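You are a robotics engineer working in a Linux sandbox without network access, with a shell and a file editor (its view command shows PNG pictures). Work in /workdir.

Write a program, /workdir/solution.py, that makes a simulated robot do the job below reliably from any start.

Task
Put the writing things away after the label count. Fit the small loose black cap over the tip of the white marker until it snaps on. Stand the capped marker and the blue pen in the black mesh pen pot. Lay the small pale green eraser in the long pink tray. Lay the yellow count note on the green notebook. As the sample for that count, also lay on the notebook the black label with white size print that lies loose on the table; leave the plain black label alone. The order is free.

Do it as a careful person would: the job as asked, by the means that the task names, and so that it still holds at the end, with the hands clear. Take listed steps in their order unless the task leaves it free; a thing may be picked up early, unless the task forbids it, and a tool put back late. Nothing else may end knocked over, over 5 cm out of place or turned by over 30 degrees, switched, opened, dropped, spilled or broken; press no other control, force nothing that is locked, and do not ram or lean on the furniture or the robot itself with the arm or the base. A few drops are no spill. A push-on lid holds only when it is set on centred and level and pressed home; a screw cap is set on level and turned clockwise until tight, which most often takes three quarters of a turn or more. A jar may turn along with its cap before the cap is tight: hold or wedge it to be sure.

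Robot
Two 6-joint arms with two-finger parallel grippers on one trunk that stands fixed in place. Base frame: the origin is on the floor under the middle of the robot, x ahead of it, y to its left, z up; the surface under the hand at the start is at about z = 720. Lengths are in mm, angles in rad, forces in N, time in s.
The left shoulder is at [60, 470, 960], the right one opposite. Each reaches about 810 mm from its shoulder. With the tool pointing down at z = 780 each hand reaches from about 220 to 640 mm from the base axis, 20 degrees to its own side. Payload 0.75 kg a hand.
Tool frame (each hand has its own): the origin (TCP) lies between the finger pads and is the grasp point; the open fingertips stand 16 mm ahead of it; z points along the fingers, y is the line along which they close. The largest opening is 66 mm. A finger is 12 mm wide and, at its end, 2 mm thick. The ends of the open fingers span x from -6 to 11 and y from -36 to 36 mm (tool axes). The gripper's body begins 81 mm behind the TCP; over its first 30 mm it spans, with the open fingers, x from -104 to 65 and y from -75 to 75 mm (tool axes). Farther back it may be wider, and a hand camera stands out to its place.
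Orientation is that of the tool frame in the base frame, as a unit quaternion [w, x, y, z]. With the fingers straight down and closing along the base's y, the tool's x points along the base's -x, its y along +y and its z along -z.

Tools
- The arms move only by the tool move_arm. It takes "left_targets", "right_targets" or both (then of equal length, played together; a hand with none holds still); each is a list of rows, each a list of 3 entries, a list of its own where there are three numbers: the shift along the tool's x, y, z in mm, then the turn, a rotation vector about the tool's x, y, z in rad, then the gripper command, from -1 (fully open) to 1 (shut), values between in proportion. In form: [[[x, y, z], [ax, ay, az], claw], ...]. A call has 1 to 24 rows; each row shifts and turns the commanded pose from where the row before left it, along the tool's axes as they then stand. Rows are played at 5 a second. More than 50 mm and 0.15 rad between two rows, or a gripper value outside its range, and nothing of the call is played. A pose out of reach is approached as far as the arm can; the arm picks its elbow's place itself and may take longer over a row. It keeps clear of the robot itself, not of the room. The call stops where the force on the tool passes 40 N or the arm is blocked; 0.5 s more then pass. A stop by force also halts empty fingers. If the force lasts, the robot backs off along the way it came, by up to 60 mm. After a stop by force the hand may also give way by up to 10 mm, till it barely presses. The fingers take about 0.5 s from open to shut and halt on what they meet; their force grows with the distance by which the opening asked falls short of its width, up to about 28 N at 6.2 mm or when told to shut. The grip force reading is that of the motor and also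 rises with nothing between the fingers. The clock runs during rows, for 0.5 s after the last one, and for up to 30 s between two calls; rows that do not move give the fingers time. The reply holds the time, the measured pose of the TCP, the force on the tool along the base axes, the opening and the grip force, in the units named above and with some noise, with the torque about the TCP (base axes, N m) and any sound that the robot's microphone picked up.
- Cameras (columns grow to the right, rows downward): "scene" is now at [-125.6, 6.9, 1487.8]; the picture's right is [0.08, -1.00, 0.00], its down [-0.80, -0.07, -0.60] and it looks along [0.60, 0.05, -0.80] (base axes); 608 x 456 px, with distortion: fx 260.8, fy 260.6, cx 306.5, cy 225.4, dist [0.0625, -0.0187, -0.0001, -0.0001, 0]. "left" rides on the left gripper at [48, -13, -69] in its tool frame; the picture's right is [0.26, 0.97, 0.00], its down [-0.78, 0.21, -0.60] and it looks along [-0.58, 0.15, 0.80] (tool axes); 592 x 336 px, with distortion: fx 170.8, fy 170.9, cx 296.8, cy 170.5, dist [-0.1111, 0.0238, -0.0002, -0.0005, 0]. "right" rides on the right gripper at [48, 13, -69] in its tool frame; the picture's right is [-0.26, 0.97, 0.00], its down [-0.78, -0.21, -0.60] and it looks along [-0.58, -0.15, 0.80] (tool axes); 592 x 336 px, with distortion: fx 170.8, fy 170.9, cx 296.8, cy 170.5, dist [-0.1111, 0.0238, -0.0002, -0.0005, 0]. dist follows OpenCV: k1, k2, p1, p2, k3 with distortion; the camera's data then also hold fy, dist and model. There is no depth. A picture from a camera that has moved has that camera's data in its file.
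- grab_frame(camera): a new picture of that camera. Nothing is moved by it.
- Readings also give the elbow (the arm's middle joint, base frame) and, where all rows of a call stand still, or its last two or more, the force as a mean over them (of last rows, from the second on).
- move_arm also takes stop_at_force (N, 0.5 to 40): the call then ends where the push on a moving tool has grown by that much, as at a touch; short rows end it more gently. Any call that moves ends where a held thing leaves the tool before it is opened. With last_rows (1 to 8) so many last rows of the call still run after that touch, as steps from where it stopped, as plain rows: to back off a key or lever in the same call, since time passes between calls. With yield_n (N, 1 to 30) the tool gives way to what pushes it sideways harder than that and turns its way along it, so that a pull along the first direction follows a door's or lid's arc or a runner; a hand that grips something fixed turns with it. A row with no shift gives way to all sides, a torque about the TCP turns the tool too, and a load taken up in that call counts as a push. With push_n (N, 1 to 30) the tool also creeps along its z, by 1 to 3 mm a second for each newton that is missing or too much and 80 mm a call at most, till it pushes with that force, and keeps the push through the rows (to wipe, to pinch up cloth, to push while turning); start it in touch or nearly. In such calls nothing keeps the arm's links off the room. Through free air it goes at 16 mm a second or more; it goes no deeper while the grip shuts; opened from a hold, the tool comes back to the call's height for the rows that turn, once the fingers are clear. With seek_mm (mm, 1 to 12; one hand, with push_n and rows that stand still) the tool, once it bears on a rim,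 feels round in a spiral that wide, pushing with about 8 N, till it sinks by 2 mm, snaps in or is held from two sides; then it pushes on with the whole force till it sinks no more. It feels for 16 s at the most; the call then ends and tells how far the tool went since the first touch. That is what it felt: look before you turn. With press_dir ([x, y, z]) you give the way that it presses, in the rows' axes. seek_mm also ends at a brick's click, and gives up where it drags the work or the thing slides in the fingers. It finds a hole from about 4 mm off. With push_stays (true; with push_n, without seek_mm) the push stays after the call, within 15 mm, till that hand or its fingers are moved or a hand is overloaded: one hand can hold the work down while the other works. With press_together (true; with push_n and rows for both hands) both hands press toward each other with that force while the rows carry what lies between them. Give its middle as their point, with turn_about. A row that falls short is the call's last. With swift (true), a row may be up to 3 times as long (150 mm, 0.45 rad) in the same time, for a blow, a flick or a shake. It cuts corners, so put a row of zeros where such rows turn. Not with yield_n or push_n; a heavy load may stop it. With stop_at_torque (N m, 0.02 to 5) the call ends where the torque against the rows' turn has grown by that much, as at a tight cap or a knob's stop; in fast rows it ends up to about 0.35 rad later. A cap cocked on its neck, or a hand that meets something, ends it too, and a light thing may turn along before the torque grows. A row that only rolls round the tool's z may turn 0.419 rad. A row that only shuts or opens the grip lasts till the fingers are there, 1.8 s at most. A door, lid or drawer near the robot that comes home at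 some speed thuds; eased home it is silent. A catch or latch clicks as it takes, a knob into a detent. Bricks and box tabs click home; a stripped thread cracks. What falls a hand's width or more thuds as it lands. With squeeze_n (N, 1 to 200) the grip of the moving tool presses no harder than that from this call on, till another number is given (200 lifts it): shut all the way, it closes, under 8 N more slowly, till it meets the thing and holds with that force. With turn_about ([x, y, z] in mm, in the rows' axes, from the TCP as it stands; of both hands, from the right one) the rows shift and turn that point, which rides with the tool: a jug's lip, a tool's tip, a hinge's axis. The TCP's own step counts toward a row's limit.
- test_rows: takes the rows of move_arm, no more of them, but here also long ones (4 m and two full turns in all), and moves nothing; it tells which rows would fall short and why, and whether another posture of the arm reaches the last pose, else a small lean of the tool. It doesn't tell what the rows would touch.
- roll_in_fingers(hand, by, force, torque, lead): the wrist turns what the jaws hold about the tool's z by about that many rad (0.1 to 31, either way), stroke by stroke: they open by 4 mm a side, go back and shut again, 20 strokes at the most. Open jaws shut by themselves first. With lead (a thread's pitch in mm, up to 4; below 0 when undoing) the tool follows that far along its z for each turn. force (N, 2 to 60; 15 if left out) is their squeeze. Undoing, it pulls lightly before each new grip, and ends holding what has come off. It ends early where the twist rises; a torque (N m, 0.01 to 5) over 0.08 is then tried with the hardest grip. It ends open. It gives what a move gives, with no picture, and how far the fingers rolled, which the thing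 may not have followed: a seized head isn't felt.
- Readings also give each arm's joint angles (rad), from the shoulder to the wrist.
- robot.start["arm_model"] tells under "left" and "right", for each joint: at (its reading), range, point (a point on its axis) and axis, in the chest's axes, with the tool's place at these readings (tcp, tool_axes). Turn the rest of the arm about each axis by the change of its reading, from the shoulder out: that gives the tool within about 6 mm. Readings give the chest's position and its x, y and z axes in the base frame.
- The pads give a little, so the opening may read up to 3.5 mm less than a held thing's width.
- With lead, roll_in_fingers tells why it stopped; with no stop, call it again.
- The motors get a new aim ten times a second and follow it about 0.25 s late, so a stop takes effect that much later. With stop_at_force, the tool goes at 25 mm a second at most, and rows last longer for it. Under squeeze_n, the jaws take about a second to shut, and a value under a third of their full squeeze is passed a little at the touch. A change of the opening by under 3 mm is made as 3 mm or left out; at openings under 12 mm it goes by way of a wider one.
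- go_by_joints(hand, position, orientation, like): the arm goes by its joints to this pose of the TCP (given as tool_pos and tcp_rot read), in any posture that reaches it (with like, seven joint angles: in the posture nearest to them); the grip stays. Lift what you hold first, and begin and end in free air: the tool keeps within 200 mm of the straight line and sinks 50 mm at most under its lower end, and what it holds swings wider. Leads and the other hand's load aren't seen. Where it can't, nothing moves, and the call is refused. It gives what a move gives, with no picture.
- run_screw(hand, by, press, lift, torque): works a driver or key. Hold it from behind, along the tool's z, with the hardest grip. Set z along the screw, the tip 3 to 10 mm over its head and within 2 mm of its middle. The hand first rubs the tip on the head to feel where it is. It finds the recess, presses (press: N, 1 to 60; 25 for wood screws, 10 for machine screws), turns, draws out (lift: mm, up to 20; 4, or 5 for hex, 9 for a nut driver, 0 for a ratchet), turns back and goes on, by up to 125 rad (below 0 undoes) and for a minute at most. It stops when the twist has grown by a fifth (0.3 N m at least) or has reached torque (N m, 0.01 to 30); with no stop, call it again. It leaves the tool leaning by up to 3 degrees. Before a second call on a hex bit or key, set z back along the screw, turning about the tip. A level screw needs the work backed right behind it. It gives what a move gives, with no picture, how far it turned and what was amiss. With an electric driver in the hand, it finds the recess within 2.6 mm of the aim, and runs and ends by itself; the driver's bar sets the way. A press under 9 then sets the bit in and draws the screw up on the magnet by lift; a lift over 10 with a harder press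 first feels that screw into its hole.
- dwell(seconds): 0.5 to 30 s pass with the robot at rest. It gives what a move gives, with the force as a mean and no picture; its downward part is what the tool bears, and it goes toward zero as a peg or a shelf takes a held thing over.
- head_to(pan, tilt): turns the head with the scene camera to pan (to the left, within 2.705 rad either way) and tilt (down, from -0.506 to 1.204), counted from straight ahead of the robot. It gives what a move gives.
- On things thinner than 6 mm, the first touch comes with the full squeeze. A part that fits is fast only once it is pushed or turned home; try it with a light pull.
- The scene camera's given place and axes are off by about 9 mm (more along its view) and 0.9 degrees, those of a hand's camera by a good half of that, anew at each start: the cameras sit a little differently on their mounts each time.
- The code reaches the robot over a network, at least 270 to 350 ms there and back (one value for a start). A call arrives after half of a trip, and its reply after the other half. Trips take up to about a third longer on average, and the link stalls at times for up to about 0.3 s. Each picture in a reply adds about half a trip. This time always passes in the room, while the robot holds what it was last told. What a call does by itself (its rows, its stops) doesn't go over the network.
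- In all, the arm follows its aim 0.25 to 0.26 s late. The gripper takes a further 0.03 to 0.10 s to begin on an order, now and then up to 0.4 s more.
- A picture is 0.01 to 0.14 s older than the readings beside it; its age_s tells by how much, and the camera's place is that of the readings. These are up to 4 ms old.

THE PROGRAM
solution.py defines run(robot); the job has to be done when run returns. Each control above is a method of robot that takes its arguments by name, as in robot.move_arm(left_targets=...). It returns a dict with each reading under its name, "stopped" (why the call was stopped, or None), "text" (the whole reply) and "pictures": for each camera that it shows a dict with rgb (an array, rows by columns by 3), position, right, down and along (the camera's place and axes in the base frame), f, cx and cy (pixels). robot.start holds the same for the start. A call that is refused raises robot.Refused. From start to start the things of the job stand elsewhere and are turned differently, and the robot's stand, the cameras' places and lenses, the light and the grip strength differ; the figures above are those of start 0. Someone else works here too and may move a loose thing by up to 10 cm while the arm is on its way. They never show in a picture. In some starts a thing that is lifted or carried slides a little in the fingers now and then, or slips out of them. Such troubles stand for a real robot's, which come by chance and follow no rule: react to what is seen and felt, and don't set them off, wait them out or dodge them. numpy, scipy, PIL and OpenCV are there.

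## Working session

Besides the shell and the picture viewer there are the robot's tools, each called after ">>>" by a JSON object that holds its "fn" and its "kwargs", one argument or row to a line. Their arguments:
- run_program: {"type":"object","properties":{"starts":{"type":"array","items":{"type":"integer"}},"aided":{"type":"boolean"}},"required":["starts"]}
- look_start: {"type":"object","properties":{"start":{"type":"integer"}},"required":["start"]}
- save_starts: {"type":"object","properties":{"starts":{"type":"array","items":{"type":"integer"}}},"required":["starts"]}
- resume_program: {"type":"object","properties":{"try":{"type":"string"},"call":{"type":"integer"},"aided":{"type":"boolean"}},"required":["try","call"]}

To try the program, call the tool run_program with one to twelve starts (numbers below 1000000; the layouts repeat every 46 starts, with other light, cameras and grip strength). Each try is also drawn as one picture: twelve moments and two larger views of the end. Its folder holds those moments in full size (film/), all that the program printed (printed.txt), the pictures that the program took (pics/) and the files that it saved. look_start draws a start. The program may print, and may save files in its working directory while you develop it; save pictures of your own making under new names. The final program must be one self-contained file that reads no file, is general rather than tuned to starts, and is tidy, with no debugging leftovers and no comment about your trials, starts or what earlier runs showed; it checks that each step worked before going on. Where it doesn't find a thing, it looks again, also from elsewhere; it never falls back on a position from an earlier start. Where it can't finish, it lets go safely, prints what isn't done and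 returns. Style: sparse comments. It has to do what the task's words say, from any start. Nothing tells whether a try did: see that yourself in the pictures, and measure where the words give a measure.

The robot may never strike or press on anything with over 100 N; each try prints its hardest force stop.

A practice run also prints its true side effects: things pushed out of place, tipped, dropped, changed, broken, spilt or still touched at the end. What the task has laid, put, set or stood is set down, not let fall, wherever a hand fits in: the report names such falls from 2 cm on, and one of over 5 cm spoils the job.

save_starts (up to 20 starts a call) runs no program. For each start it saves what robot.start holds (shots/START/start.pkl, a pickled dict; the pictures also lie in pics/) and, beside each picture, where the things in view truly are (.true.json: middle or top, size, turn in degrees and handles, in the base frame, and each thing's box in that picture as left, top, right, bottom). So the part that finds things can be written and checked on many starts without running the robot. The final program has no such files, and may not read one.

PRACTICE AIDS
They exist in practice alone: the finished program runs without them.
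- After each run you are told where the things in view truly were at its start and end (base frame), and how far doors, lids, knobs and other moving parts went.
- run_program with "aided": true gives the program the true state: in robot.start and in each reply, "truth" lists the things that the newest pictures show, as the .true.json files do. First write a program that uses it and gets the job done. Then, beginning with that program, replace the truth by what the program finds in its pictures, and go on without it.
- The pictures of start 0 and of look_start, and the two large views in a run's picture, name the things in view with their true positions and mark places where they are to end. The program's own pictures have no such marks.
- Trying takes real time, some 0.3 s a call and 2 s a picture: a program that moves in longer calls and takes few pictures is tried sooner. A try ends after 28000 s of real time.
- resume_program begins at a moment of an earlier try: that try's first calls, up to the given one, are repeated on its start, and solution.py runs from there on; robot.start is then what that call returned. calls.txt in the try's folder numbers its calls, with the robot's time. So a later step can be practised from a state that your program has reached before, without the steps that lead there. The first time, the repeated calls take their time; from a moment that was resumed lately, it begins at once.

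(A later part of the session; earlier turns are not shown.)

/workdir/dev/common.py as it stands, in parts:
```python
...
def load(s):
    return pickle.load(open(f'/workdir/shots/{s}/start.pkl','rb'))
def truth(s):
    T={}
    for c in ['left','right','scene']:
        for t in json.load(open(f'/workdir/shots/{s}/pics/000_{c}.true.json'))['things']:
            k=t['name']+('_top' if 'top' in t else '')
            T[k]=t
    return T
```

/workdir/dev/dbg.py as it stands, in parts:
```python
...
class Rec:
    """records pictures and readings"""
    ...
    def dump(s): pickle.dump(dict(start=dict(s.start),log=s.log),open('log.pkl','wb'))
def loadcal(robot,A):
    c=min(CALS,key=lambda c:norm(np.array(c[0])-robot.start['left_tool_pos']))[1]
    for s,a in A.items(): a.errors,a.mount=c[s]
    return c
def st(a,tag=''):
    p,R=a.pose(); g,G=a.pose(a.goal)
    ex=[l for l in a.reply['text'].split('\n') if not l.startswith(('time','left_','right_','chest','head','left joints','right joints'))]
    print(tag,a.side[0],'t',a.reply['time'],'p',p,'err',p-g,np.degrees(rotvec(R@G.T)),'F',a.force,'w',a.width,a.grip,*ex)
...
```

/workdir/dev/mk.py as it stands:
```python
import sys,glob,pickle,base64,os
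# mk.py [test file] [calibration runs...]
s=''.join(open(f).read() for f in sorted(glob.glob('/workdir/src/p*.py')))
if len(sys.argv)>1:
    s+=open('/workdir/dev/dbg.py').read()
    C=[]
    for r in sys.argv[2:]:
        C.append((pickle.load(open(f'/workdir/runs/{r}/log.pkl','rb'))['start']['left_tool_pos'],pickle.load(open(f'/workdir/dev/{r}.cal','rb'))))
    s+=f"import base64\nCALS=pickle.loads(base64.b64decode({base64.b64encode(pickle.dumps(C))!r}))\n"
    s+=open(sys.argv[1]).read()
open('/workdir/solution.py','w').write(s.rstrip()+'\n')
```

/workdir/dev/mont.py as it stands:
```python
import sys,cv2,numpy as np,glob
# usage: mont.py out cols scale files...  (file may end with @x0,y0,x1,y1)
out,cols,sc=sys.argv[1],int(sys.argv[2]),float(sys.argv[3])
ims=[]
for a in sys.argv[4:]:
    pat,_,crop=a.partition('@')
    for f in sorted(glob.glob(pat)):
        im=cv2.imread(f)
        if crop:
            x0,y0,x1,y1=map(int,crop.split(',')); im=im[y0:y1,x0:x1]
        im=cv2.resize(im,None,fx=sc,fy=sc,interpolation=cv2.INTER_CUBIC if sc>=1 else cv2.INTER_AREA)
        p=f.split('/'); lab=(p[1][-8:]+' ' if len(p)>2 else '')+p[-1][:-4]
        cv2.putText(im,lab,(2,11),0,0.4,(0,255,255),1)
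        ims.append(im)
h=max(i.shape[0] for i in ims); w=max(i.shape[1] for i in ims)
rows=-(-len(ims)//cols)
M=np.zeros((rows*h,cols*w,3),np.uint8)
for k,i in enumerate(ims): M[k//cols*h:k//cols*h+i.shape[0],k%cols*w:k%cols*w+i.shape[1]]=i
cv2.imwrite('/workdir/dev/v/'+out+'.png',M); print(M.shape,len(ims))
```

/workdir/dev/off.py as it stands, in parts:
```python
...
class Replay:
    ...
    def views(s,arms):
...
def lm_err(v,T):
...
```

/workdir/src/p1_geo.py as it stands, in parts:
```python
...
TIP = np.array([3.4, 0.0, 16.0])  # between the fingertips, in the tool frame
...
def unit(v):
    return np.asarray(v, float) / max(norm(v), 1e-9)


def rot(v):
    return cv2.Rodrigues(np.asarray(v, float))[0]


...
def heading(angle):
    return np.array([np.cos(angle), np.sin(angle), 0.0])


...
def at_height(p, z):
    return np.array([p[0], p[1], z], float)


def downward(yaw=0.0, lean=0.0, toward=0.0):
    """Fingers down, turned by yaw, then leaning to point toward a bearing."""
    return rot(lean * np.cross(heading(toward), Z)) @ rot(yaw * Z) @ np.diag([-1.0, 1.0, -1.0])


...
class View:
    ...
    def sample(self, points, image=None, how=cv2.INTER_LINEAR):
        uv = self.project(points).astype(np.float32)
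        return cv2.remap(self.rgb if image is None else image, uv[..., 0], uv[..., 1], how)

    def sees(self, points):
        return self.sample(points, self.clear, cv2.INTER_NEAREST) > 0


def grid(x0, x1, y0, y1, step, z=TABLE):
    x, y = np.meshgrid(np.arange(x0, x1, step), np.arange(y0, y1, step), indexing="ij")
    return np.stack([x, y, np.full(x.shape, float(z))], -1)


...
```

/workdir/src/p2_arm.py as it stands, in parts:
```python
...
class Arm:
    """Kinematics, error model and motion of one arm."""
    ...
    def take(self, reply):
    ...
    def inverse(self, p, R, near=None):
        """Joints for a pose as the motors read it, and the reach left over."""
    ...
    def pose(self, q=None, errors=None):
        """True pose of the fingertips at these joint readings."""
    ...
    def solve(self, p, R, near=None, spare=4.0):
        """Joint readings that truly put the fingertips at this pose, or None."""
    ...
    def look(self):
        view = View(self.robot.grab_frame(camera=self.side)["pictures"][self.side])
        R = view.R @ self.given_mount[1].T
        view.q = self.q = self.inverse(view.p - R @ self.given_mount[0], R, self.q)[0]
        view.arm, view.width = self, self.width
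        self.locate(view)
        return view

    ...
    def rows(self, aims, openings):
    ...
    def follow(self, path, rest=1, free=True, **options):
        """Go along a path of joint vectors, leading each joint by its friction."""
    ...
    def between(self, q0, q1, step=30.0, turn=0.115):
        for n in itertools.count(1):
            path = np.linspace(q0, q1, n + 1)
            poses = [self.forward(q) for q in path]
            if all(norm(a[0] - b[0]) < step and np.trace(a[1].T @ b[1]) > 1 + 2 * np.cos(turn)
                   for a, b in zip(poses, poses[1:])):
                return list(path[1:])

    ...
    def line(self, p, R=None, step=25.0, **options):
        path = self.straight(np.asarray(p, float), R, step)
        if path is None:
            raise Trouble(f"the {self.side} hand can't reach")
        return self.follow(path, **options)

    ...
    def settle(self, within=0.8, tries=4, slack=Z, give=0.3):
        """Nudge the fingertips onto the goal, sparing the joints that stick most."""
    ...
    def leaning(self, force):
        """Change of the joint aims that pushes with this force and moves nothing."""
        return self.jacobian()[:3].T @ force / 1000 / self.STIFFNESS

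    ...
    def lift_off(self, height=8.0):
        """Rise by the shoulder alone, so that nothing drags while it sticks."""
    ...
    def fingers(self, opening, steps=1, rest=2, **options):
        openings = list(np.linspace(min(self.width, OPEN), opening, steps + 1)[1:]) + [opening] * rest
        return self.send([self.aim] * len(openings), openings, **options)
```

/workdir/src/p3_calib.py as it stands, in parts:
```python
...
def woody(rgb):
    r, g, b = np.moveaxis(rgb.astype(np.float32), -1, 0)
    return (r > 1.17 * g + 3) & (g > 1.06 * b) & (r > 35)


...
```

View /workdir/dev/v/a.png

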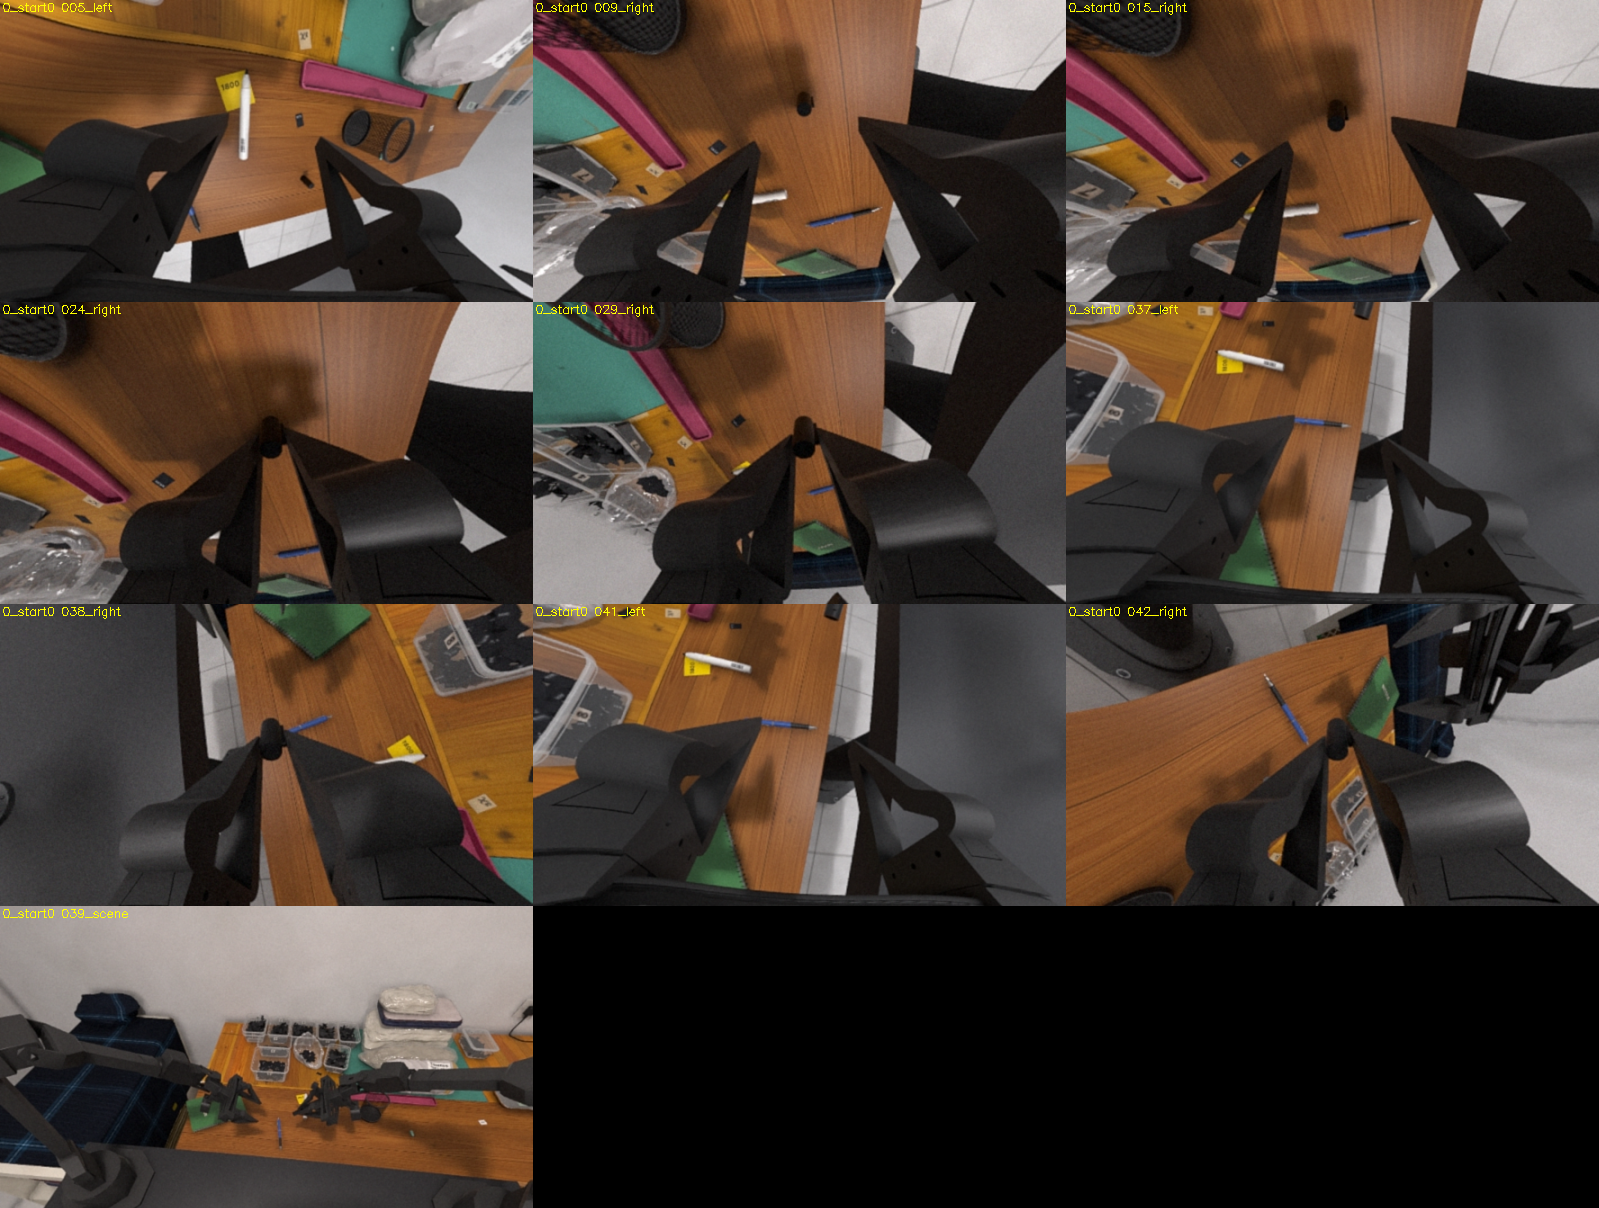

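```bash
cd /workdir && cat > dev/x.py <<'E'
from off import *
r=Replay('010_start0'); A={s:Arm(r,s) for s in('left','right')}
c=pickle.load(open('/workdir/dev/005_start0.cal','rb'))
for s,a in A.items(): a.errors,a.mount=c[s]
L=A['left']; np.set_printoptions(precision=2); print(L.limits,L.bend,L.links)
for lean in range(0,50,5):
    b=np.radians(-52)
    print(lean,max(d for d in range(400,800,2) if L.solve(at_height(L.shoulder,722)+d*heading(b),downward(b,np.radians(lean),b)) is not None))
print(L.inverse(np.array([485,-51,722.])-downward(3,.43,-.9)@TIP,downward(3,.43,-.9)))
E
python3 dev/x.py; python3 dev/mont.py a 4 3.5 "runs/010_start0/pics/005_left.png@220,70,330,180" "runs/010_start0/pics/015_right.png@250,80,360,190" "runs/010_start0/pics/029_right.png@250,100,360,210" "runs/010_start0/pics/038_right.png@250,100,360,210" "runs/010_start0/pics/041_left.png@150,10,260,120" "runs/010_start0/pics/042_right.png@190,60,300,170" "runs/010_start0/pics/039_scene.png@310,160,420,270" "runs/010_start0/pics/044_scene.png@310,160,420,270"
```

```text
[[-3.05  3.05]
 [-1.82  1.22]
 [ 0.03  3.11]
 [-3.05  3.05]
 [-1.83  2.2 ]
 [-3.05  3.05]] 0.19581250145037998 (305.8256692954337, 299.98949981624355, 199.72007911073942)
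0 580
5 598
10 616
15 634
20 650
25 664
30 678
35 690
40 700
45 708
(array([-0.89,  1.17,  0.76, -0.01,  0.78,  2.4 ]), 23.936416537900982)
(770, 1540, 3) 8
```

View /workdir/dev/v/a.png

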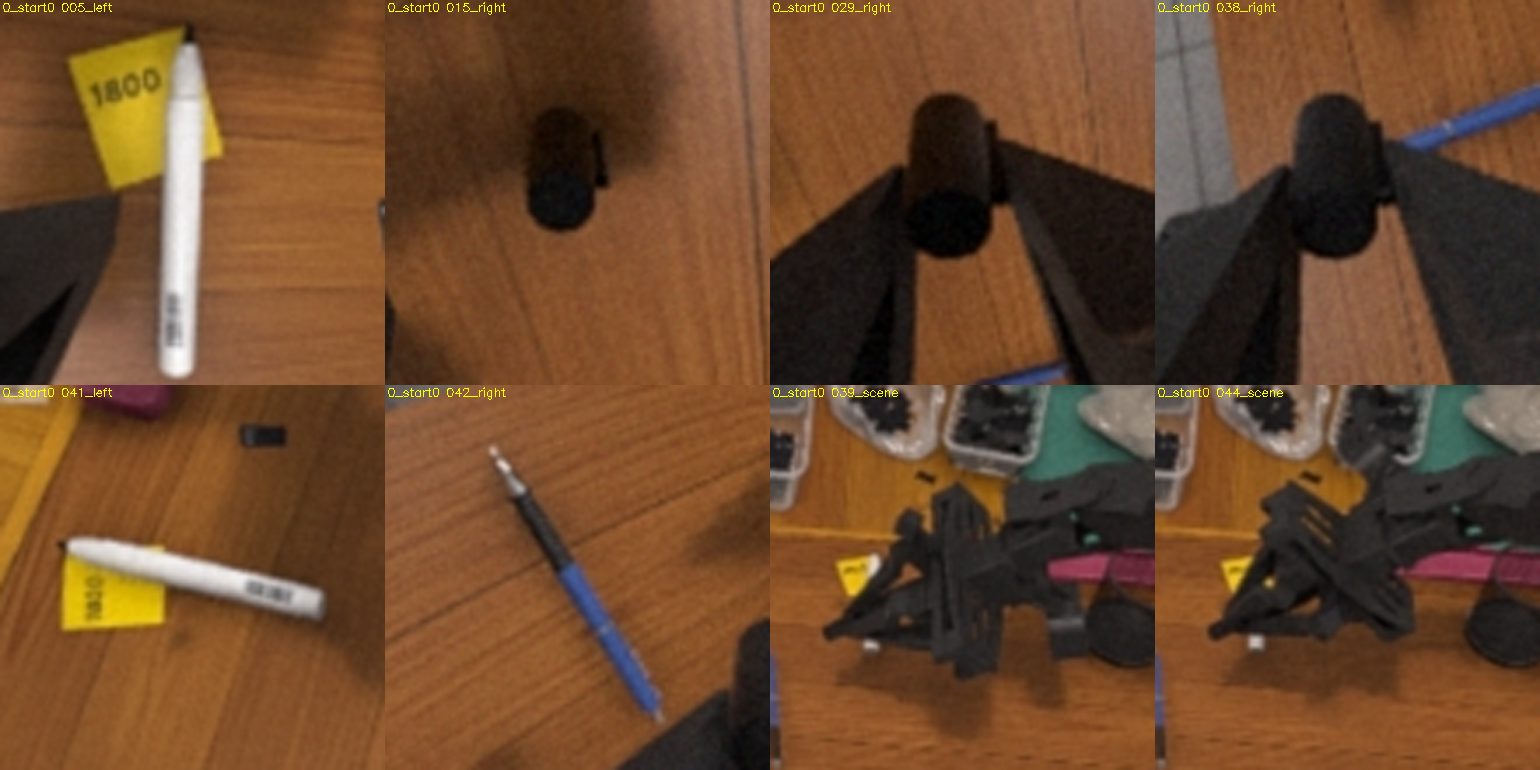

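```bash
cd /workdir
cat > dev/t.py <<'E'
def goto(a,p,R):
    q=a.solve(np.array(p,float),R); assert q is not None,(p,R)
    why=a.follow(a.between(a.goal,q))
    if why: print('STOP',why)
def frame(z,x):
    z=unit(z); x=unit(x-z*(x@z)); return np.c_[x,np.cross(z,x),z]
def both(robot,L,R,aL,aR):
    rep=robot.move_arm(left_targets=L.rows(aL,[L.opening]*len(aL)),right_targets=R.rows(aR,[R.opening]*len(aR)))
    L.take(rep);R.take(rep);L.aim=aL[-1].copy();R.aim=aR[-1].copy()
    if rep['stopped']: print('STOP',rep['stopped'])
def tm(robot,R):
    R.look(); T=robot.truth; print('   ',{k:(T[k]['centre'],T[k]['yaw'],T[k]['tilt'],T[k]['size']) for k in('marker pen','marker cap')})
def run(robot):
    robot=Rec(robot); A={s:Arm(robot,s) for s in('left','right')}; loadcal(robot,A)
    L,R=A['left'],A['right']; G=np.array([1.8,-.5,0])
    try: body(robot,L,R,G)
    finally: robot.dump()
def down(a,g,D,w):
    a.opening=w; goto(a,g+[0,0,130],D); a.line(g+[0,0,30]); a.line(g+[0,0,12],step=8); a.settle(); a.line(g,step=5); a.settle(); st(a)
def body(robot,L,R,G):
    goto(L,(240,470,960),downward())
    m=np.array([464,-51,727.])+G; g=m+[-10,0,-4.5]
    D=downward(0,np.radians(10),0)
    down(R,g,D,36); R.fingers(0); st(R); R.lift_off(); R.line(g+[0,0,25]); R.line([370,-20,747],downward(np.radians(-30),np.radians(10),np.radians(-30)));R.line([370,-20,723],step=6); R.fingers(36); R.line([370,-20,850]); tm(robot,R)
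    goto(R,(341,-180,860),downward())
    c=np.array([340.8,-180.5,738]); down(R,c,downward(),40); R.fingers(0); st(R); R.lift_off(); R.line(c+[0,0,130]); goto(R,(300,-300,900),downward())
    t=robot.truth['marker pen']; h=np.radians(t['yaw']+90); m=np.array(t['centre'])+G; a=heading(h); g=m+12*a-4.7*Z
    D=frame(-Z+.2*a,a)
    down(L,g,D,36); L.fingers(0); st(L); p,Rl=L.pose(); 
    tipL=Rl.T@(m+64.5*a-p); axL=Rl.T@a; tipL[1]=0; axL[1]=0; print(tipL,axL)
    L.lift_off(); L.line(g+[0,0,100]); L.look()
    M=np.array([330,-10,870.]); a=unit([0,-1,1.])
    Rl=frame(a,np.array([0,-1,-1.]))@frame(axL,Z).T
    goto(L,M-Rl@tipL,Rl); L.settle(); st(L)
    p,Rl=L.pose(); M=p+Rl@tipL; a=Rl@axL
    Rr=frame(-a,np.array([0,1,1.]))
    goto(R,M+a*90,Rr); R.line(M+a*45); R.settle(slack=a); st(R); tm(robot,R); L.look(); print('M',M,a)
    R.line(M+a*22,step=6); R.settle(slack=a); st(R); tm(robot,R); L.look()
    for d in (12,2,-6,-12):
        R.line(M+a*d,step=4); st(R); st(L); tm(robot,R); L.look()
    l0,r0=L.aim.copy(),R.aim.copy(); dl,dr=L.leaning(a),R.leaning(-a)
    for F in (5,10,15,20,25):
        both(robot,L,R,[l0+dl*(F-k) for k in (3,1,0,0)],[r0+dr*(F-k) for k in (3,1,0,0)]); print('F',F,'gap',(R.pose()[0]-L.pose()[0]-L.pose()[1]@tipL)@frame(a,X)); st(R); st(L); tm(robot,R)
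    L.look()
    both(robot,L,R,[l0+dl*k for k in (20,15,10,5,0,0)],[r0+dr*k for k in (20,15,10,5,0,0)]); st(R); st(L)
    L.fingers(50); R.line(R.pose()[0]+a*30); tm(robot,R); L.look()
E
python3 dev/mk.py dev/t.py 005_start0
```

```text
(no output)
```

>>> {"fn": "run_program", "kwargs": {
  "starts": [0],
  "aided": true
}}

```text
start 0: the program ran to its end; ended at 142 s after 87 calls; force stops 0; side effects: marker is still touched; marker/cap is still touched; picture: runs/011_start0/film.png
truly, at the start (base frame, mm): marker pen middle [464.0, -51.0, 727.0], turned -90.0 degrees; pen pot top [447.0, -298.0, 724.0], turned 97.0 degrees; pen middle [323.0, 41.0, 725.0], turned -172.0 degrees; eraser middle [372.0, -435.0, 723.0], turned 3.0 degrees; pen tray top [531.0, -348.0, 724.0], turned 89.0 degrees; count note middle [500.0, -40.0, 720.0], its own corners [[471.0, -27.0, 721.0], [486.0, -68.0, 720.0], [529.0, -53.0, 721.0], [515.0, -12.0, 721.0]], 100% lying open; notebook middle [412.0, 297.0, 726.0], turned 27.0 degrees; lone size label middle [460.0, -150.0, 721.0], its own corners [[446.0, -148.0, 721.0], [451.0, -161.0, 721.0], [474.0, -152.0, 721.0], [469.0, -139.0, 721.0]], 100% lying open; pen pot middle [447.0, -298.0, 769.0], turned 97.0 degrees; marker cap middle [339.0, -180.0, 736.0], turned -90.0 degrees; long pink tray middle [531.0, -348.0, 725.0], turned 89.0 degrees; xxxl size label middle [592.0, 82.0, 728.0], its own corners [[598.0, 94.0, 730.0], [586.0, 93.0, 725.0], [585.0, 70.0, 726.0], [598.0, 70.0, 733.0]], 100% lying open; tape tag middle [583.0, -140.0, 721.0], turned -72.0 degrees; square number 8 tub middle [650.0, 106.0, 756.0], turned -90.0 degrees; filled mailing bag middle [620.0, -513.0, 765.0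]
truly, at the end (base frame, mm): marker pen middle [323.0, 10.0, 851.0], turned 172.0 degrees; pen pot top [447.0, -298.0, 724.0], turned 97.0 degrees; pen middle [323.0, 41.0, 725.0], turned -172.0 degrees; eraser middle [372.0, -435.0, 723.0], turned 3.0 degrees; pen tray top [531.0, -348.0, 724.0], turned 89.0 degrees; count note middle [500.0, -40.0, 721.0], its own corners [[471.0, -27.0, 722.0], [486.0, -68.0, 722.0], [529.0, -53.0, 720.0], [514.0, -12.0, 720.0]], 100% lying open; notebook middle [412.0, 297.0, 726.0], turned 27.0 degrees; lone size label middle [460.0, -150.0, 721.0], its own corners [[446.0, -148.0, 721.0], [451.0, -161.0, 721.0], [474.0, -152.0, 721.0], [469.0, -139.0, 721.0]], 100% lying open; marker cap middle [322.0, -37.0, 882.0], turned -179.0 degrees; xxxl size label middle [592.0, 82.0, 728.0], its own corners [[598.0, 94.0, 730.0], [586.0, 93.0, 725.0], [585.0, 70.0, 726.0], [598.0, 70.0, 733.0]], 100% lying open; xxxl size label middle [598.0, 74.0, 729.0], its own corners [[594.0, 87.0, 727.0], [607.0, 85.0, 731.0], [603.0, 61.0, 731.0], [590.0, 63.0, 728.0]], 100% lying open; xxxl size label middle [599.0, 76.0, 728.0], its own corners [[609.0, 67.0, 730.0], [612.0, 81.0, 730.0], [590.0, 85.0, 725.0], [587.0, 72.0, 725.0]], 100% lying open; xxl size label middle [601.0, 98.0, 727.0], its own corners [[603.0, 84.0, 726.0], [590.0, 90.0, 725.0], [599.0, 112.0, 728.0], [612.0, 106.0, 728.0]], 100% lying open; xxxl size label middle [606.0, 65.0, 727.0], its own corners [[615.0, 75.0, 728.0], [602.0, 78.0, 726.0], [597.0, 55.0, 726.0], [610.0, 52.0, 727.0]], 100% lying open; xxxl size label middle [600.0, 114.0, 729.0], its own corners [[609.0, 124.0, 730.0], [595.0, 127.0, 729.0], [591.0, 103.0, 728.0], [604.0, 101.0, 730.0]], 100%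 lying open; xxxl size label middle [607.0, 108.0, 731.0], its own corners [[599.0, 97.0, 732.0], [593.0, 109.0, 732.0], [615.0, 119.0, 730.0], [621.0, 106.0, 730.0]], 100% lying open
rr [-4.   3.9 -3.1] [ 1.2 -0.8  0.2] F [ 9.1 -7.8 -9.6] w 12.0 28.1
    {'marker pen': ([326.0, 39.0, 822.0], 168.0, 44, [14.0, 14.0, 129.0]), 'marker cap': ([325.0, -1.0, 863.0], -178.0, 52, [14.0, 16.0, 33.0])}
F 5 gap [-0.1 -2.6 -8.9]
 r t 125.3 p [328.9  -1.7 859.4] err [-1.5  0.  -3.2] [-0.4  0.2  0.1] F [ -7.4 -17.   11. ] w 13.2 28.2
 l t 125.3 p [329.5  27.7 826.8] err [-0.5  4.6 -1.9] [ 0.9 -1.   0.4] F [ 0.1  6.1 -9.8] w 12.0 28.0
    {'marker pen': ([327.0, 39.0, 823.0], 169.0, 45, [14.0, 14.0, 129.0]), 'marker cap': ([327.0, -1.0, 862.0], -179.0, 51, [14.0, 16.0, 33.0])}
F 10 gap [-0.1 -2.6 -9.2]
 r t 127.5 p [329.9  -1.1 859.2] err [-0.5  0.6 -3.4] [-0.3  0.   0. ] F [  1.  -14.1  17.1] w 13.2 27.5 heard: snap
 l t 127.5 p [330.1  28.1 826.8] err [ 0.1  4.9 -1.9] [ 0.9 -0.4  0.7] F [ -5.5  18.7 -17.6] w 12.0 28.5 heard: snap
    {'marker pen': ([327.0, 40.0, 823.0], 169.0, 46, [14.0, 14.0, 129.0]), 'marker cap': ([327.0, 0.0, 862.0], -179.0, 50, [14.0, 16.0, 33.0])}
F 15 gap [ -0.2  -4.1 -10.3]
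 r t 129.7 p [330.1  -1.5 859. ] err [-0.4  0.2 -3.7] [-0.6  0.1  0.1] F [ -3.1 -21.6  20.3] w 13.2 28.1
 l t 129.7 p [330.4  27.9 828.2] err [ 0.4  4.7 -0.5] [ 0.8 -0.5  0.5] F [ -7.   21.4 -21.4] w 12.0 28.2
    {'marker pen': ([327.0, 39.0, 824.0], 170.0, 48, [14.0, 14.0, 129.0]), 'marker cap': ([327.0, -2.0, 862.0], -179.0, 48, [14.0, 16.0, 33.0])}
F 20 gap [ -0.1  -7.8 -19.3]
 r t 132.3 p [329.7  -1.4 855.5] err [-0.7  0.3 -7.1] [-0.7  0.3  0.1] F [ -0.6 -18.3  20.7] w 13.4 28.4
 l t 132.3 p [330.6  23.5 833.2] err [0.6 0.3 4.6] [-0.1 -0.8 -0. ] F [ -4.3  20.3 -23.5] w 12.0 28.0
    {'marker pen': ([328.0, 36.0, 829.0], 171.0, 51, [14.0, 14.0, 129.0]), 'marker cap': ([327.0, -7.0, 865.0], -179.0, 52, [14.0, 16.0, 33.0])}
F 25 gap [  0.1 -12.2 -29.9]
 r t 134.7 p [329.   -1.6 851. ] err [ -1.5   0.  -11.6] [-1.   0.8 -0.1] F [  2.4 -16.3  21.8] w 13.4 27.9
 l t 134.7 p [330.1  18.2 838.8] err [ 0.1 -5.  10.1] [-1.1 -0.9 -0.4] F [ -0.1  15.1 -27.1] w 12.0 28.0
    {'marker pen': ([327.0, 32.0, 835.0], 172.0, 55, [14.0, 14.0, 129.0]), 'marker cap': ([326.0, -14.0, 867.0], -179.0, 55, [14.0, 16.0, 33.0])}
 r t 138.0 p [326.4  -1.2 849.6] err [ -4.    0.5 -13. ] [-1.4  0.8  0.3] F [-0.3 -1.9 -2.9] w 13.2 27.9
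 l t 138.0 p [327.5  17.7 838.6] err [-2.5 -5.5  9.9] [-1.  -0.9 -0.3] F [ 6.3 -8.9 -5. ] w 12.0 27.9
    {'marker pen': ([323.0, 10.0, 850.0], 172.0, 57, [14.0, 14.0, 129.0]), 'marker cap': ([322.0, -37.0, 882.0], -179.0, 57, [14.0, 16.0, 33.0])}
```

```bash
cd /workdir && cut -c1-190 runs/011_start0/printed.txt | head -32; python3 dev/mont.py a 5 1.5 "runs/011_start0/pics/0[5-9]*_right.png@200,20,400,200" "runs/011_start0/pics/1*_right.png@200,20,400,200" "runs/011_start0/pics/0[5-9]*_left.png@180,0,380,180" "runs/011_start0/pics/1*_left.png@180,0,380,180"
```

```text
 r t 21.1 p [454.8 -51.8 722.1] err [-1.  -0.3 -0.4] [-0.6  0.4 -0.3] F [-5.4 -6.1  2.3] w 36.0 0.0
 r t 22.7 p [454.9 -52.  722.7] err [-0.9 -0.5  0.2] [-0.7  0.5 -0.3] F [-12.8 -14.    4.9] w 12.0 28.1
    {'marker pen': ([376.0, -28.0, 727.0], -120.0, 90, [14.0, 14.0, 129.0]), 'marker cap': ([339.0, -180.0, 736.0], -90.0, 0, [14.0, 16.0, 33.0])}
 r t 50.7 p [ 340.7 -180.2  735.7] err [-0.1  0.3 -2.3] [ 0.6  0.1 -0.1] F [0.2 0.2 2.6] w 40.1 0.0
 r t 52.5 p [ 340.7 -181.6  735.4] err [-0.1 -1.1 -2.6] [0.2 0.1 0.1] F [-2.6 -2.   3.7] w 13.2 27.9
 l t 73.9 p [387.8 -34.4 721.4] err [-0.4  0.1 -0.9] [ 0.1 -0.1 -0.2] F [-8.1 16.1  5.4] w 36.0 0.0
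 l t 75.6 p [387.9 -34.6 721.2] err [-0.3 -0.1 -1.1] [ 0.2 -0.1 -0.3] F [-10.9  20.6   6.9] w 12.0 27.7
[52.8  0.   4.7] [1.  0.  0.2]
 l t 98.6 p [330.   23.  829.8] err [ 0.  -0.2  1.1] [0.  0.1 0.8] F [ 9.1 -7.8 -9.6] w 12.0 28.1
 r t 107.1 p [331.  -41.3 902. ] err [-0.1  0.7 -0.9] [-0.4 -0.1 -0. ] F [-4.5 -6.   2.7] w 13.2 28.5
    {'marker pen': ([326.0, 34.0, 827.0], 169.0, 41, [14.0, 14.0, 129.0]), 'marker cap': ([328.0, -40.0, 903.0], -180.0, 44, [14.0, 16.0, 33.0])}
M [330.5 -10.2 871.1] [ 0.  -0.7  0.7]
 r t 111.4 p [330.6 -25.  886. ] err [-0.2  0.7 -0.6] [-0.1 -0.1 -0.1] F [ -8.4 -10.6   2.6] w 13.2 28.2
    {'marker pen': ([326.0, 34.0, 827.0], 169.0, 41, [14.0, 14.0, 129.0]), 'marker cap': ([328.0, -23.0, 887.0], -180.0, 45, [14.0, 16.0, 33.0])}
 r t 114.3 p [335.  -19.4 883.5] err [ 4.3 -0.8  3.9] [ 0.4 -0.3 -0.6] F [ -8.4 -15.2   7.1] w 13.2 28.5
 l t 98.6 p [328.3  22.9 831.2] err [-1.7 -0.3  2.6] [ 0.1 -0.2  1. ] F [ 9.1 -7.8 -9.6] w 12.0 28.1
    {'marker pen': ([330.0, 38.0, 826.0], 170.0, 41, [14.0, 14.0, 129.0]), 'marker cap': ([333.0, -18.0, 885.0], 180.0, 45, [14.0, 16.0, 33.0])}
 r t 117.2 p [338.6 -14.4 879.8] err [ 8.  -2.8  7.3] [ 0.6 -0.7 -0.8] F [ -6.2 -21.2  13.7] w 13.2 27.9
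 l t 98.6 p [332.5  26.3 829.8] err [2.5 3.1 1.2] [ 0.5 -0.8  1.1] F [ 9.1 -7.8 -9.6] w 12.0 28.1
    {'marker pen': ([333.0, 43.0, 823.0], 170.0, 42, [14.0, 14.0, 129.0]), 'marker cap': ([336.0, -13.0, 881.0], 180.0, 46, [14.0, 16.0, 33.0])}
 r t 119.9 p [326.7  -3.6 862.6] err [-3.7  2.4 -4.3] [-0.1  0.2  0.3] F [ -3.6 -11.9   9.5] w 13.2 28.5
 l t 98.6 p [335.   31.8 826.2] err [ 5.   8.6 -2.5] [ 1.3 -0.8  1.4] F [ 9.1 -7.8 -9.6] w 12.0 28.1
    {'marker pen': ([325.0, 39.0, 821.0], 168.0, 43, [14.0, 14.0, 129.0]), 'marker cap': ([324.0, -3.0, 864.0], -178.0, 53, [14.0, 16.0, 33.0])}
 r t 122.5 p [327.9  -2.  860.6] err [-2.5 -0.3 -2. ] [-0.4  0.1  0.4] F [ -7.  -15.3   7.9] w 13.2 28.1
 l t 98.6 p [326.   27.1 825.5] err [-4.   3.9 -3.1] [ 1.2 -0.8  0.2] F [ 9.1 -7.8 -9.6] w 12.0 28.1
    {'marker pen': ([326.0, 39.0, 822.0], 168.0, 44, [14.0, 14.0, 129.0]), 'marker cap': ([325.0, -1.0, 863.0], -178.0, 52, [14.0, 16.0, 33.0])}
F 5 gap [-0.1 -2.6 -8.9]
 r t 125.3 p [328.9  -1.7 859.4] err [-1.5  0.  -3.2] [-0.4  0.2  0.1] F [ -7.4 -17.   11. ] w 13.2 28.2
 l t 125.3 p [329.5  27.7 826.8] err [-0.5  4.6 -1.9] [ 0.9 -1.   0.4] F [ 0.1  6.1 -9.8] w 12.0 28.0
    {'marker pen': ([327.0, 39.0, 823.0], 169.0, 45, [14.0, 14.0, 129.0]), 'marker cap': ([327.0, -1.0, 862.0], -179.0, 51, [14.0, 16.0, 33.0])}
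F 10 gap [-0.1 -2.6 -9.2]
 r t 127.5 p [329.9  -1.1 859.2] err [-0.5  0.6 -3.4] [-0.3  0.   0. ] F [  1.  -14.1  17.1] w 13.2 27.5 heard: snap
(1350, 1500, 3) 21
```

View /workdir/dev/v/a.png

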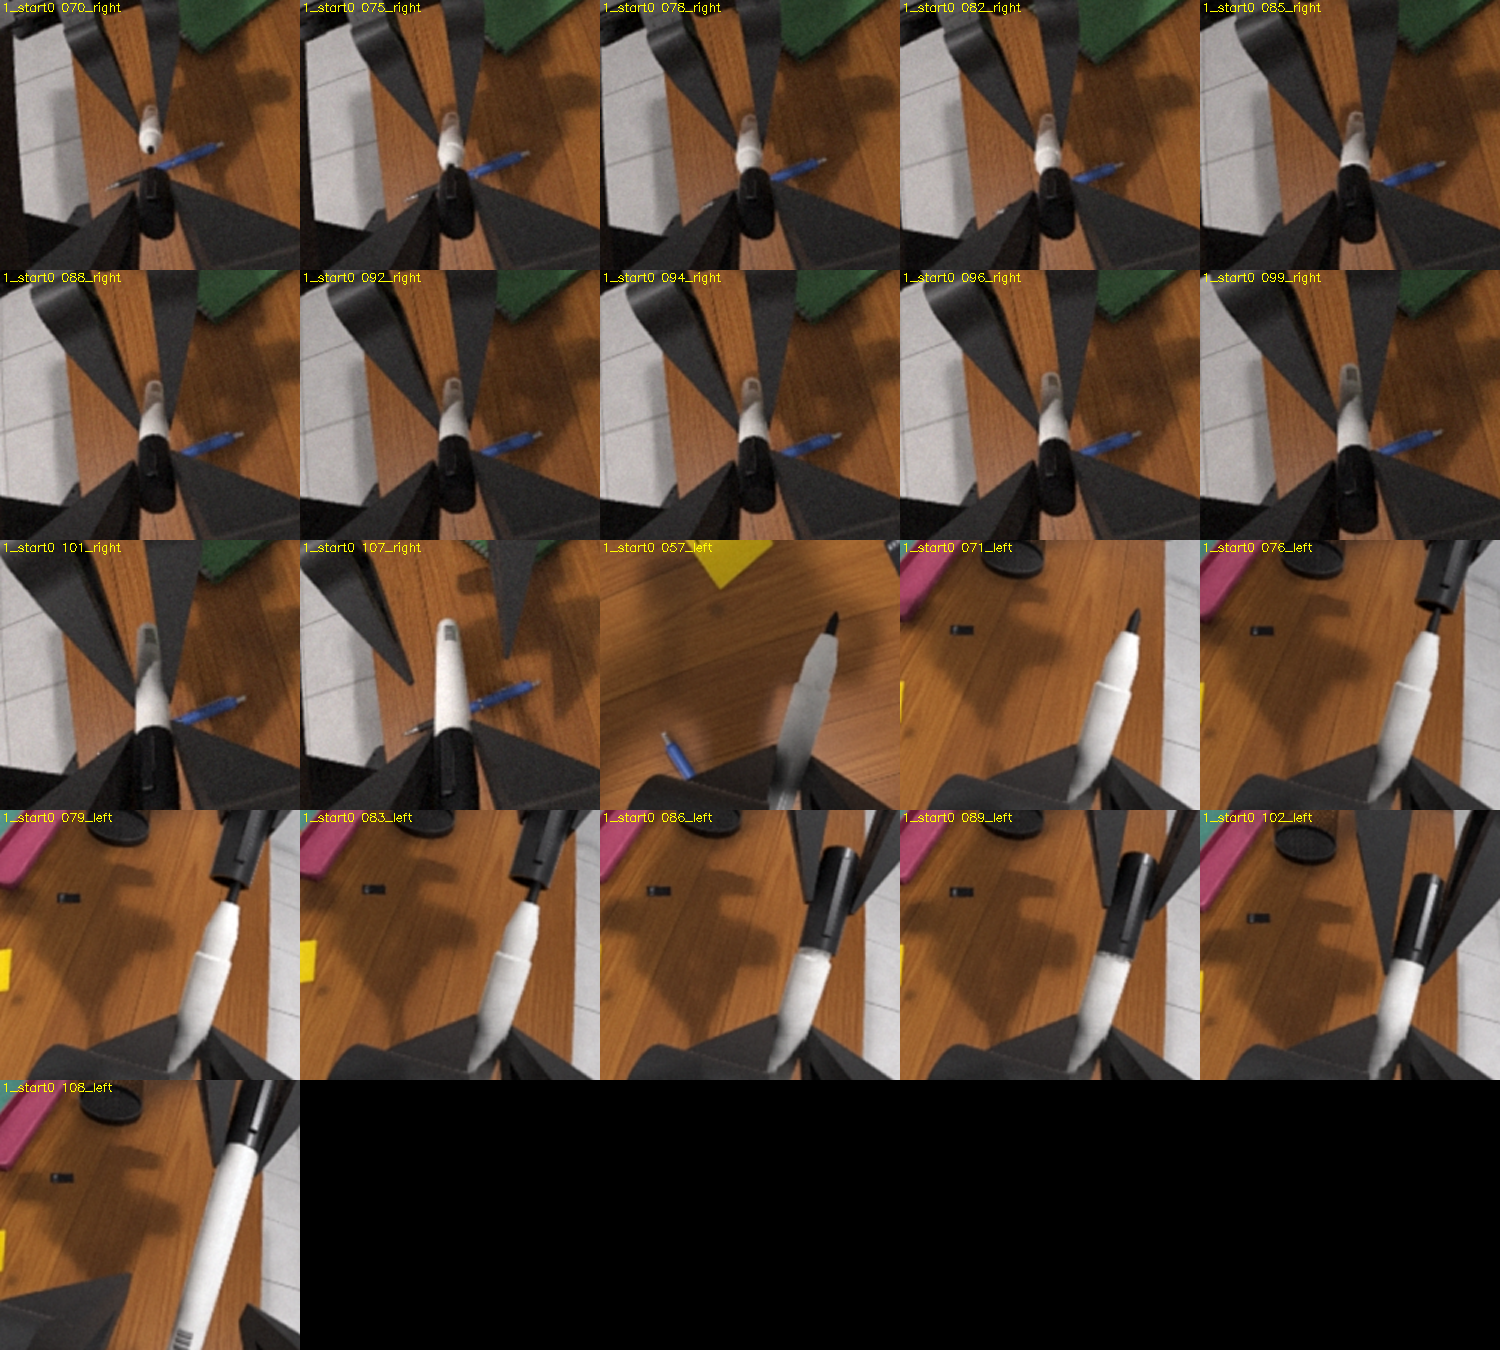

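```bash
cd /workdir
cat >> dev/off.py <<'E'
def calibrated(run,cal=None):
    r=Replay(run); A={s:Arm(r,s) for s in('left','right')}
    c=pickle.load(open(f'/workdir/dev/{cal or run}.cal','rb'))
    for s,a in A.items(): a.errors,a.mount=c[s]
    V=r.views(A)
    if not cal: V[0].p,V[0].R=c['scene']
    return r,A,V
RUNS=[f'005_start{s}' for s in(0,1,4,9,11,16)]
def gauge(V,T): return np.r_[np.median([e for v in V[1:] for n,e in lm_err(v,T)],0),0]
E
cat > dev/x.py <<'E'
from off import *
import matplotlib; matplotlib.use('Agg'); import matplotlib.pyplot as plt
S={}
for run in RUNS:
    r,A,V=calibrated(run); T=r.truth; G=gauge(V,T); print(run,G)
    def P(n,d=(0,0,0),yaw=0):
        t=T[n]; return np.array(t['centre'])+G+rot(np.radians(t.get('yaw',0)+yaw)*Z)@np.array(d,float)
    pts={'marker':[P('marker pen',(s,0,2),90) for s in(-15,0,20)],'note':[P('count note',(-5,17,0)),P('count note',(18,5,0))],'book':[P('notebook',(s,t,7)) for s in(-50,50) for t in(-70,0)],
      'eraser':[P('eraser',(0,0,2))],'cap':[P('marker cap')],'label':[P('lone size label')],'tray':[P('long pink tray',(s,0,0)) for s in(-150,0,150)],
      'penA':[P('pen',(-35,0,1))],'penB':[P('pen',(35,0,1))],'pot':[P('pen pot',(0,0,-45))],
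      'teal':[P('count note',(100,-200,0))],'mat':[P('count note',(75,s,0)) for s in(-30,20)],
      'wood':[P('count note',(x,y,0)) for x in(-230,-120,-20) for y in(-450,-380,80)]}
    for v in V:
        g=grid(250,450,-400,250,10); s=v.sample(g)[v.sees(g)]; s=s[woody(s)]
        if len(s)<50: continue
        w=np.median(s[:,0]); S.setdefault('level',[]).append(np.median(s,0))
        for n,p in pts.items():
            p=np.array(p)[None]; ok=v.sees(p)[0]
            for c in v.sample(p)[0][ok]: S.setdefault(n,[]).append(c/w)
np.set_printoptions(precision=2)
print(np.percentile(S.pop('level'),[0,5,50,95,100],axis=0))
fig,ax=plt.subplots(1,2,figsize=(16,8))
for i,(n,c) in enumerate(S.items()):
    c=np.array(c)+.02; l=np.log(c); k=dict(s=6,label=n,color=plt.cm.tab20(i*3%20))
    ax[0].scatter(l[:,1]-l[:,0],l[:,2]-l[:,1],**k); ax[1].scatter(l[:,1]-l[:,0],c[:,0],**k)
ax[0].legend(markerscale=3); ax[0].set_xlabel('log g/r'); ax[0].set_ylabel('log b/g'); ax[1].set_ylabel('r/wood'); ax[0].grid(); ax[1].grid(); plt.tight_layout(); plt.savefig('/workdir/dev/v/a.png',dpi=85)
E
python3 dev/x.py
```

```text
Traceback (most recent call last):
  File "/workdir/dev/x.py", line 2, in <module>
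    import matplotlib; matplotlib.use('Agg'); import matplotlib.pyplot as plt
    ^^^^^^^^^^^^^^^^^
ModuleNotFoundError: No module named 'matplotlib'
```

```bash
cd /workdir && python3 - <<'E'
s=open('dev/x.py').read()
s=s.replace("import matplotlib; matplotlib.use('Agg'); import matplotlib.pyplot as plt\n","")
s=s[:s.index("fig,ax")]+'''
im=np.full((800,1600,3),255,np.uint8)
cols=[(0,0,0),(0,200,220),(0,140,0),(150,255,120),(120,0,120),(255,0,255),(80,80,255),(255,0,0),(255,180,0),(130,130,130),(160,160,0),(0,120,255),(0,50,130)]
fx=lambda a:int(400+a*330); 
for a in np.arange(-1,1.01,.2):
    for o in(0,800): cv2.line(im,(o+fx(a),0),(o+fx(a),800),(230,)*3); cv2.putText(im,f'{a:.1f}',(o+fx(a),795),0,.4,(0,0,0))
for a in np.arange(-2,1.01,.2): cv2.line(im,(0,int(250-a*260)),(800,int(250-a*260)),(230,)*3); cv2.putText(im,f'{a:.1f}',(0,int(250-a*260)),0,.4,(0,0,0))
for a in np.arange(0,2.01,.2): cv2.line(im,(800,int(770-a*380)),(1600,int(770-a*380)),(230,)*3); cv2.putText(im,f'{a:.1f}',(800,int(770-a*380)),0,.4,(0,0,0))
for i,(n,c) in enumerate(S.items()):
    c=np.array(c)+.02; l=np.log(c); cv2.putText(im,n,(720,20+18*i),0,.5,cols[i],2)
    for cc,ll in zip(c,l):
        cv2.circle(im,(fx(ll[1]-ll[0]),int(250-(ll[2]-ll[1])*260)),2,cols[i],-1); cv2.circle(im,(800+fx(ll[1]-ll[0]),int(770-cc[0]*380)),2,cols[i],-1)
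cv2.imwrite('/workdir/dev/v/a.png',im)
'''
open('dev/x.py','w').write(s)
E
python3 dev/x.py
```

```text
005_start0 [ 1.7 -0.4  0. ]
005_start1 [ 4.5 -5.2  0. ]
005_start4 [ 1.1 -5.8  0. ]
005_start9 [-4.6 -0.1  0. ]
005_start11 [-3.6 -2.8  0. ]
005_start16 [-8.6 -3.8  0. ]
[[118.    70.    34.  ]
 [127.25  76.    37.  ]
 [158.5   95.5   48.  ]
 [185.   113.5   57.88]
 [201.   125.    60.  ]]
```

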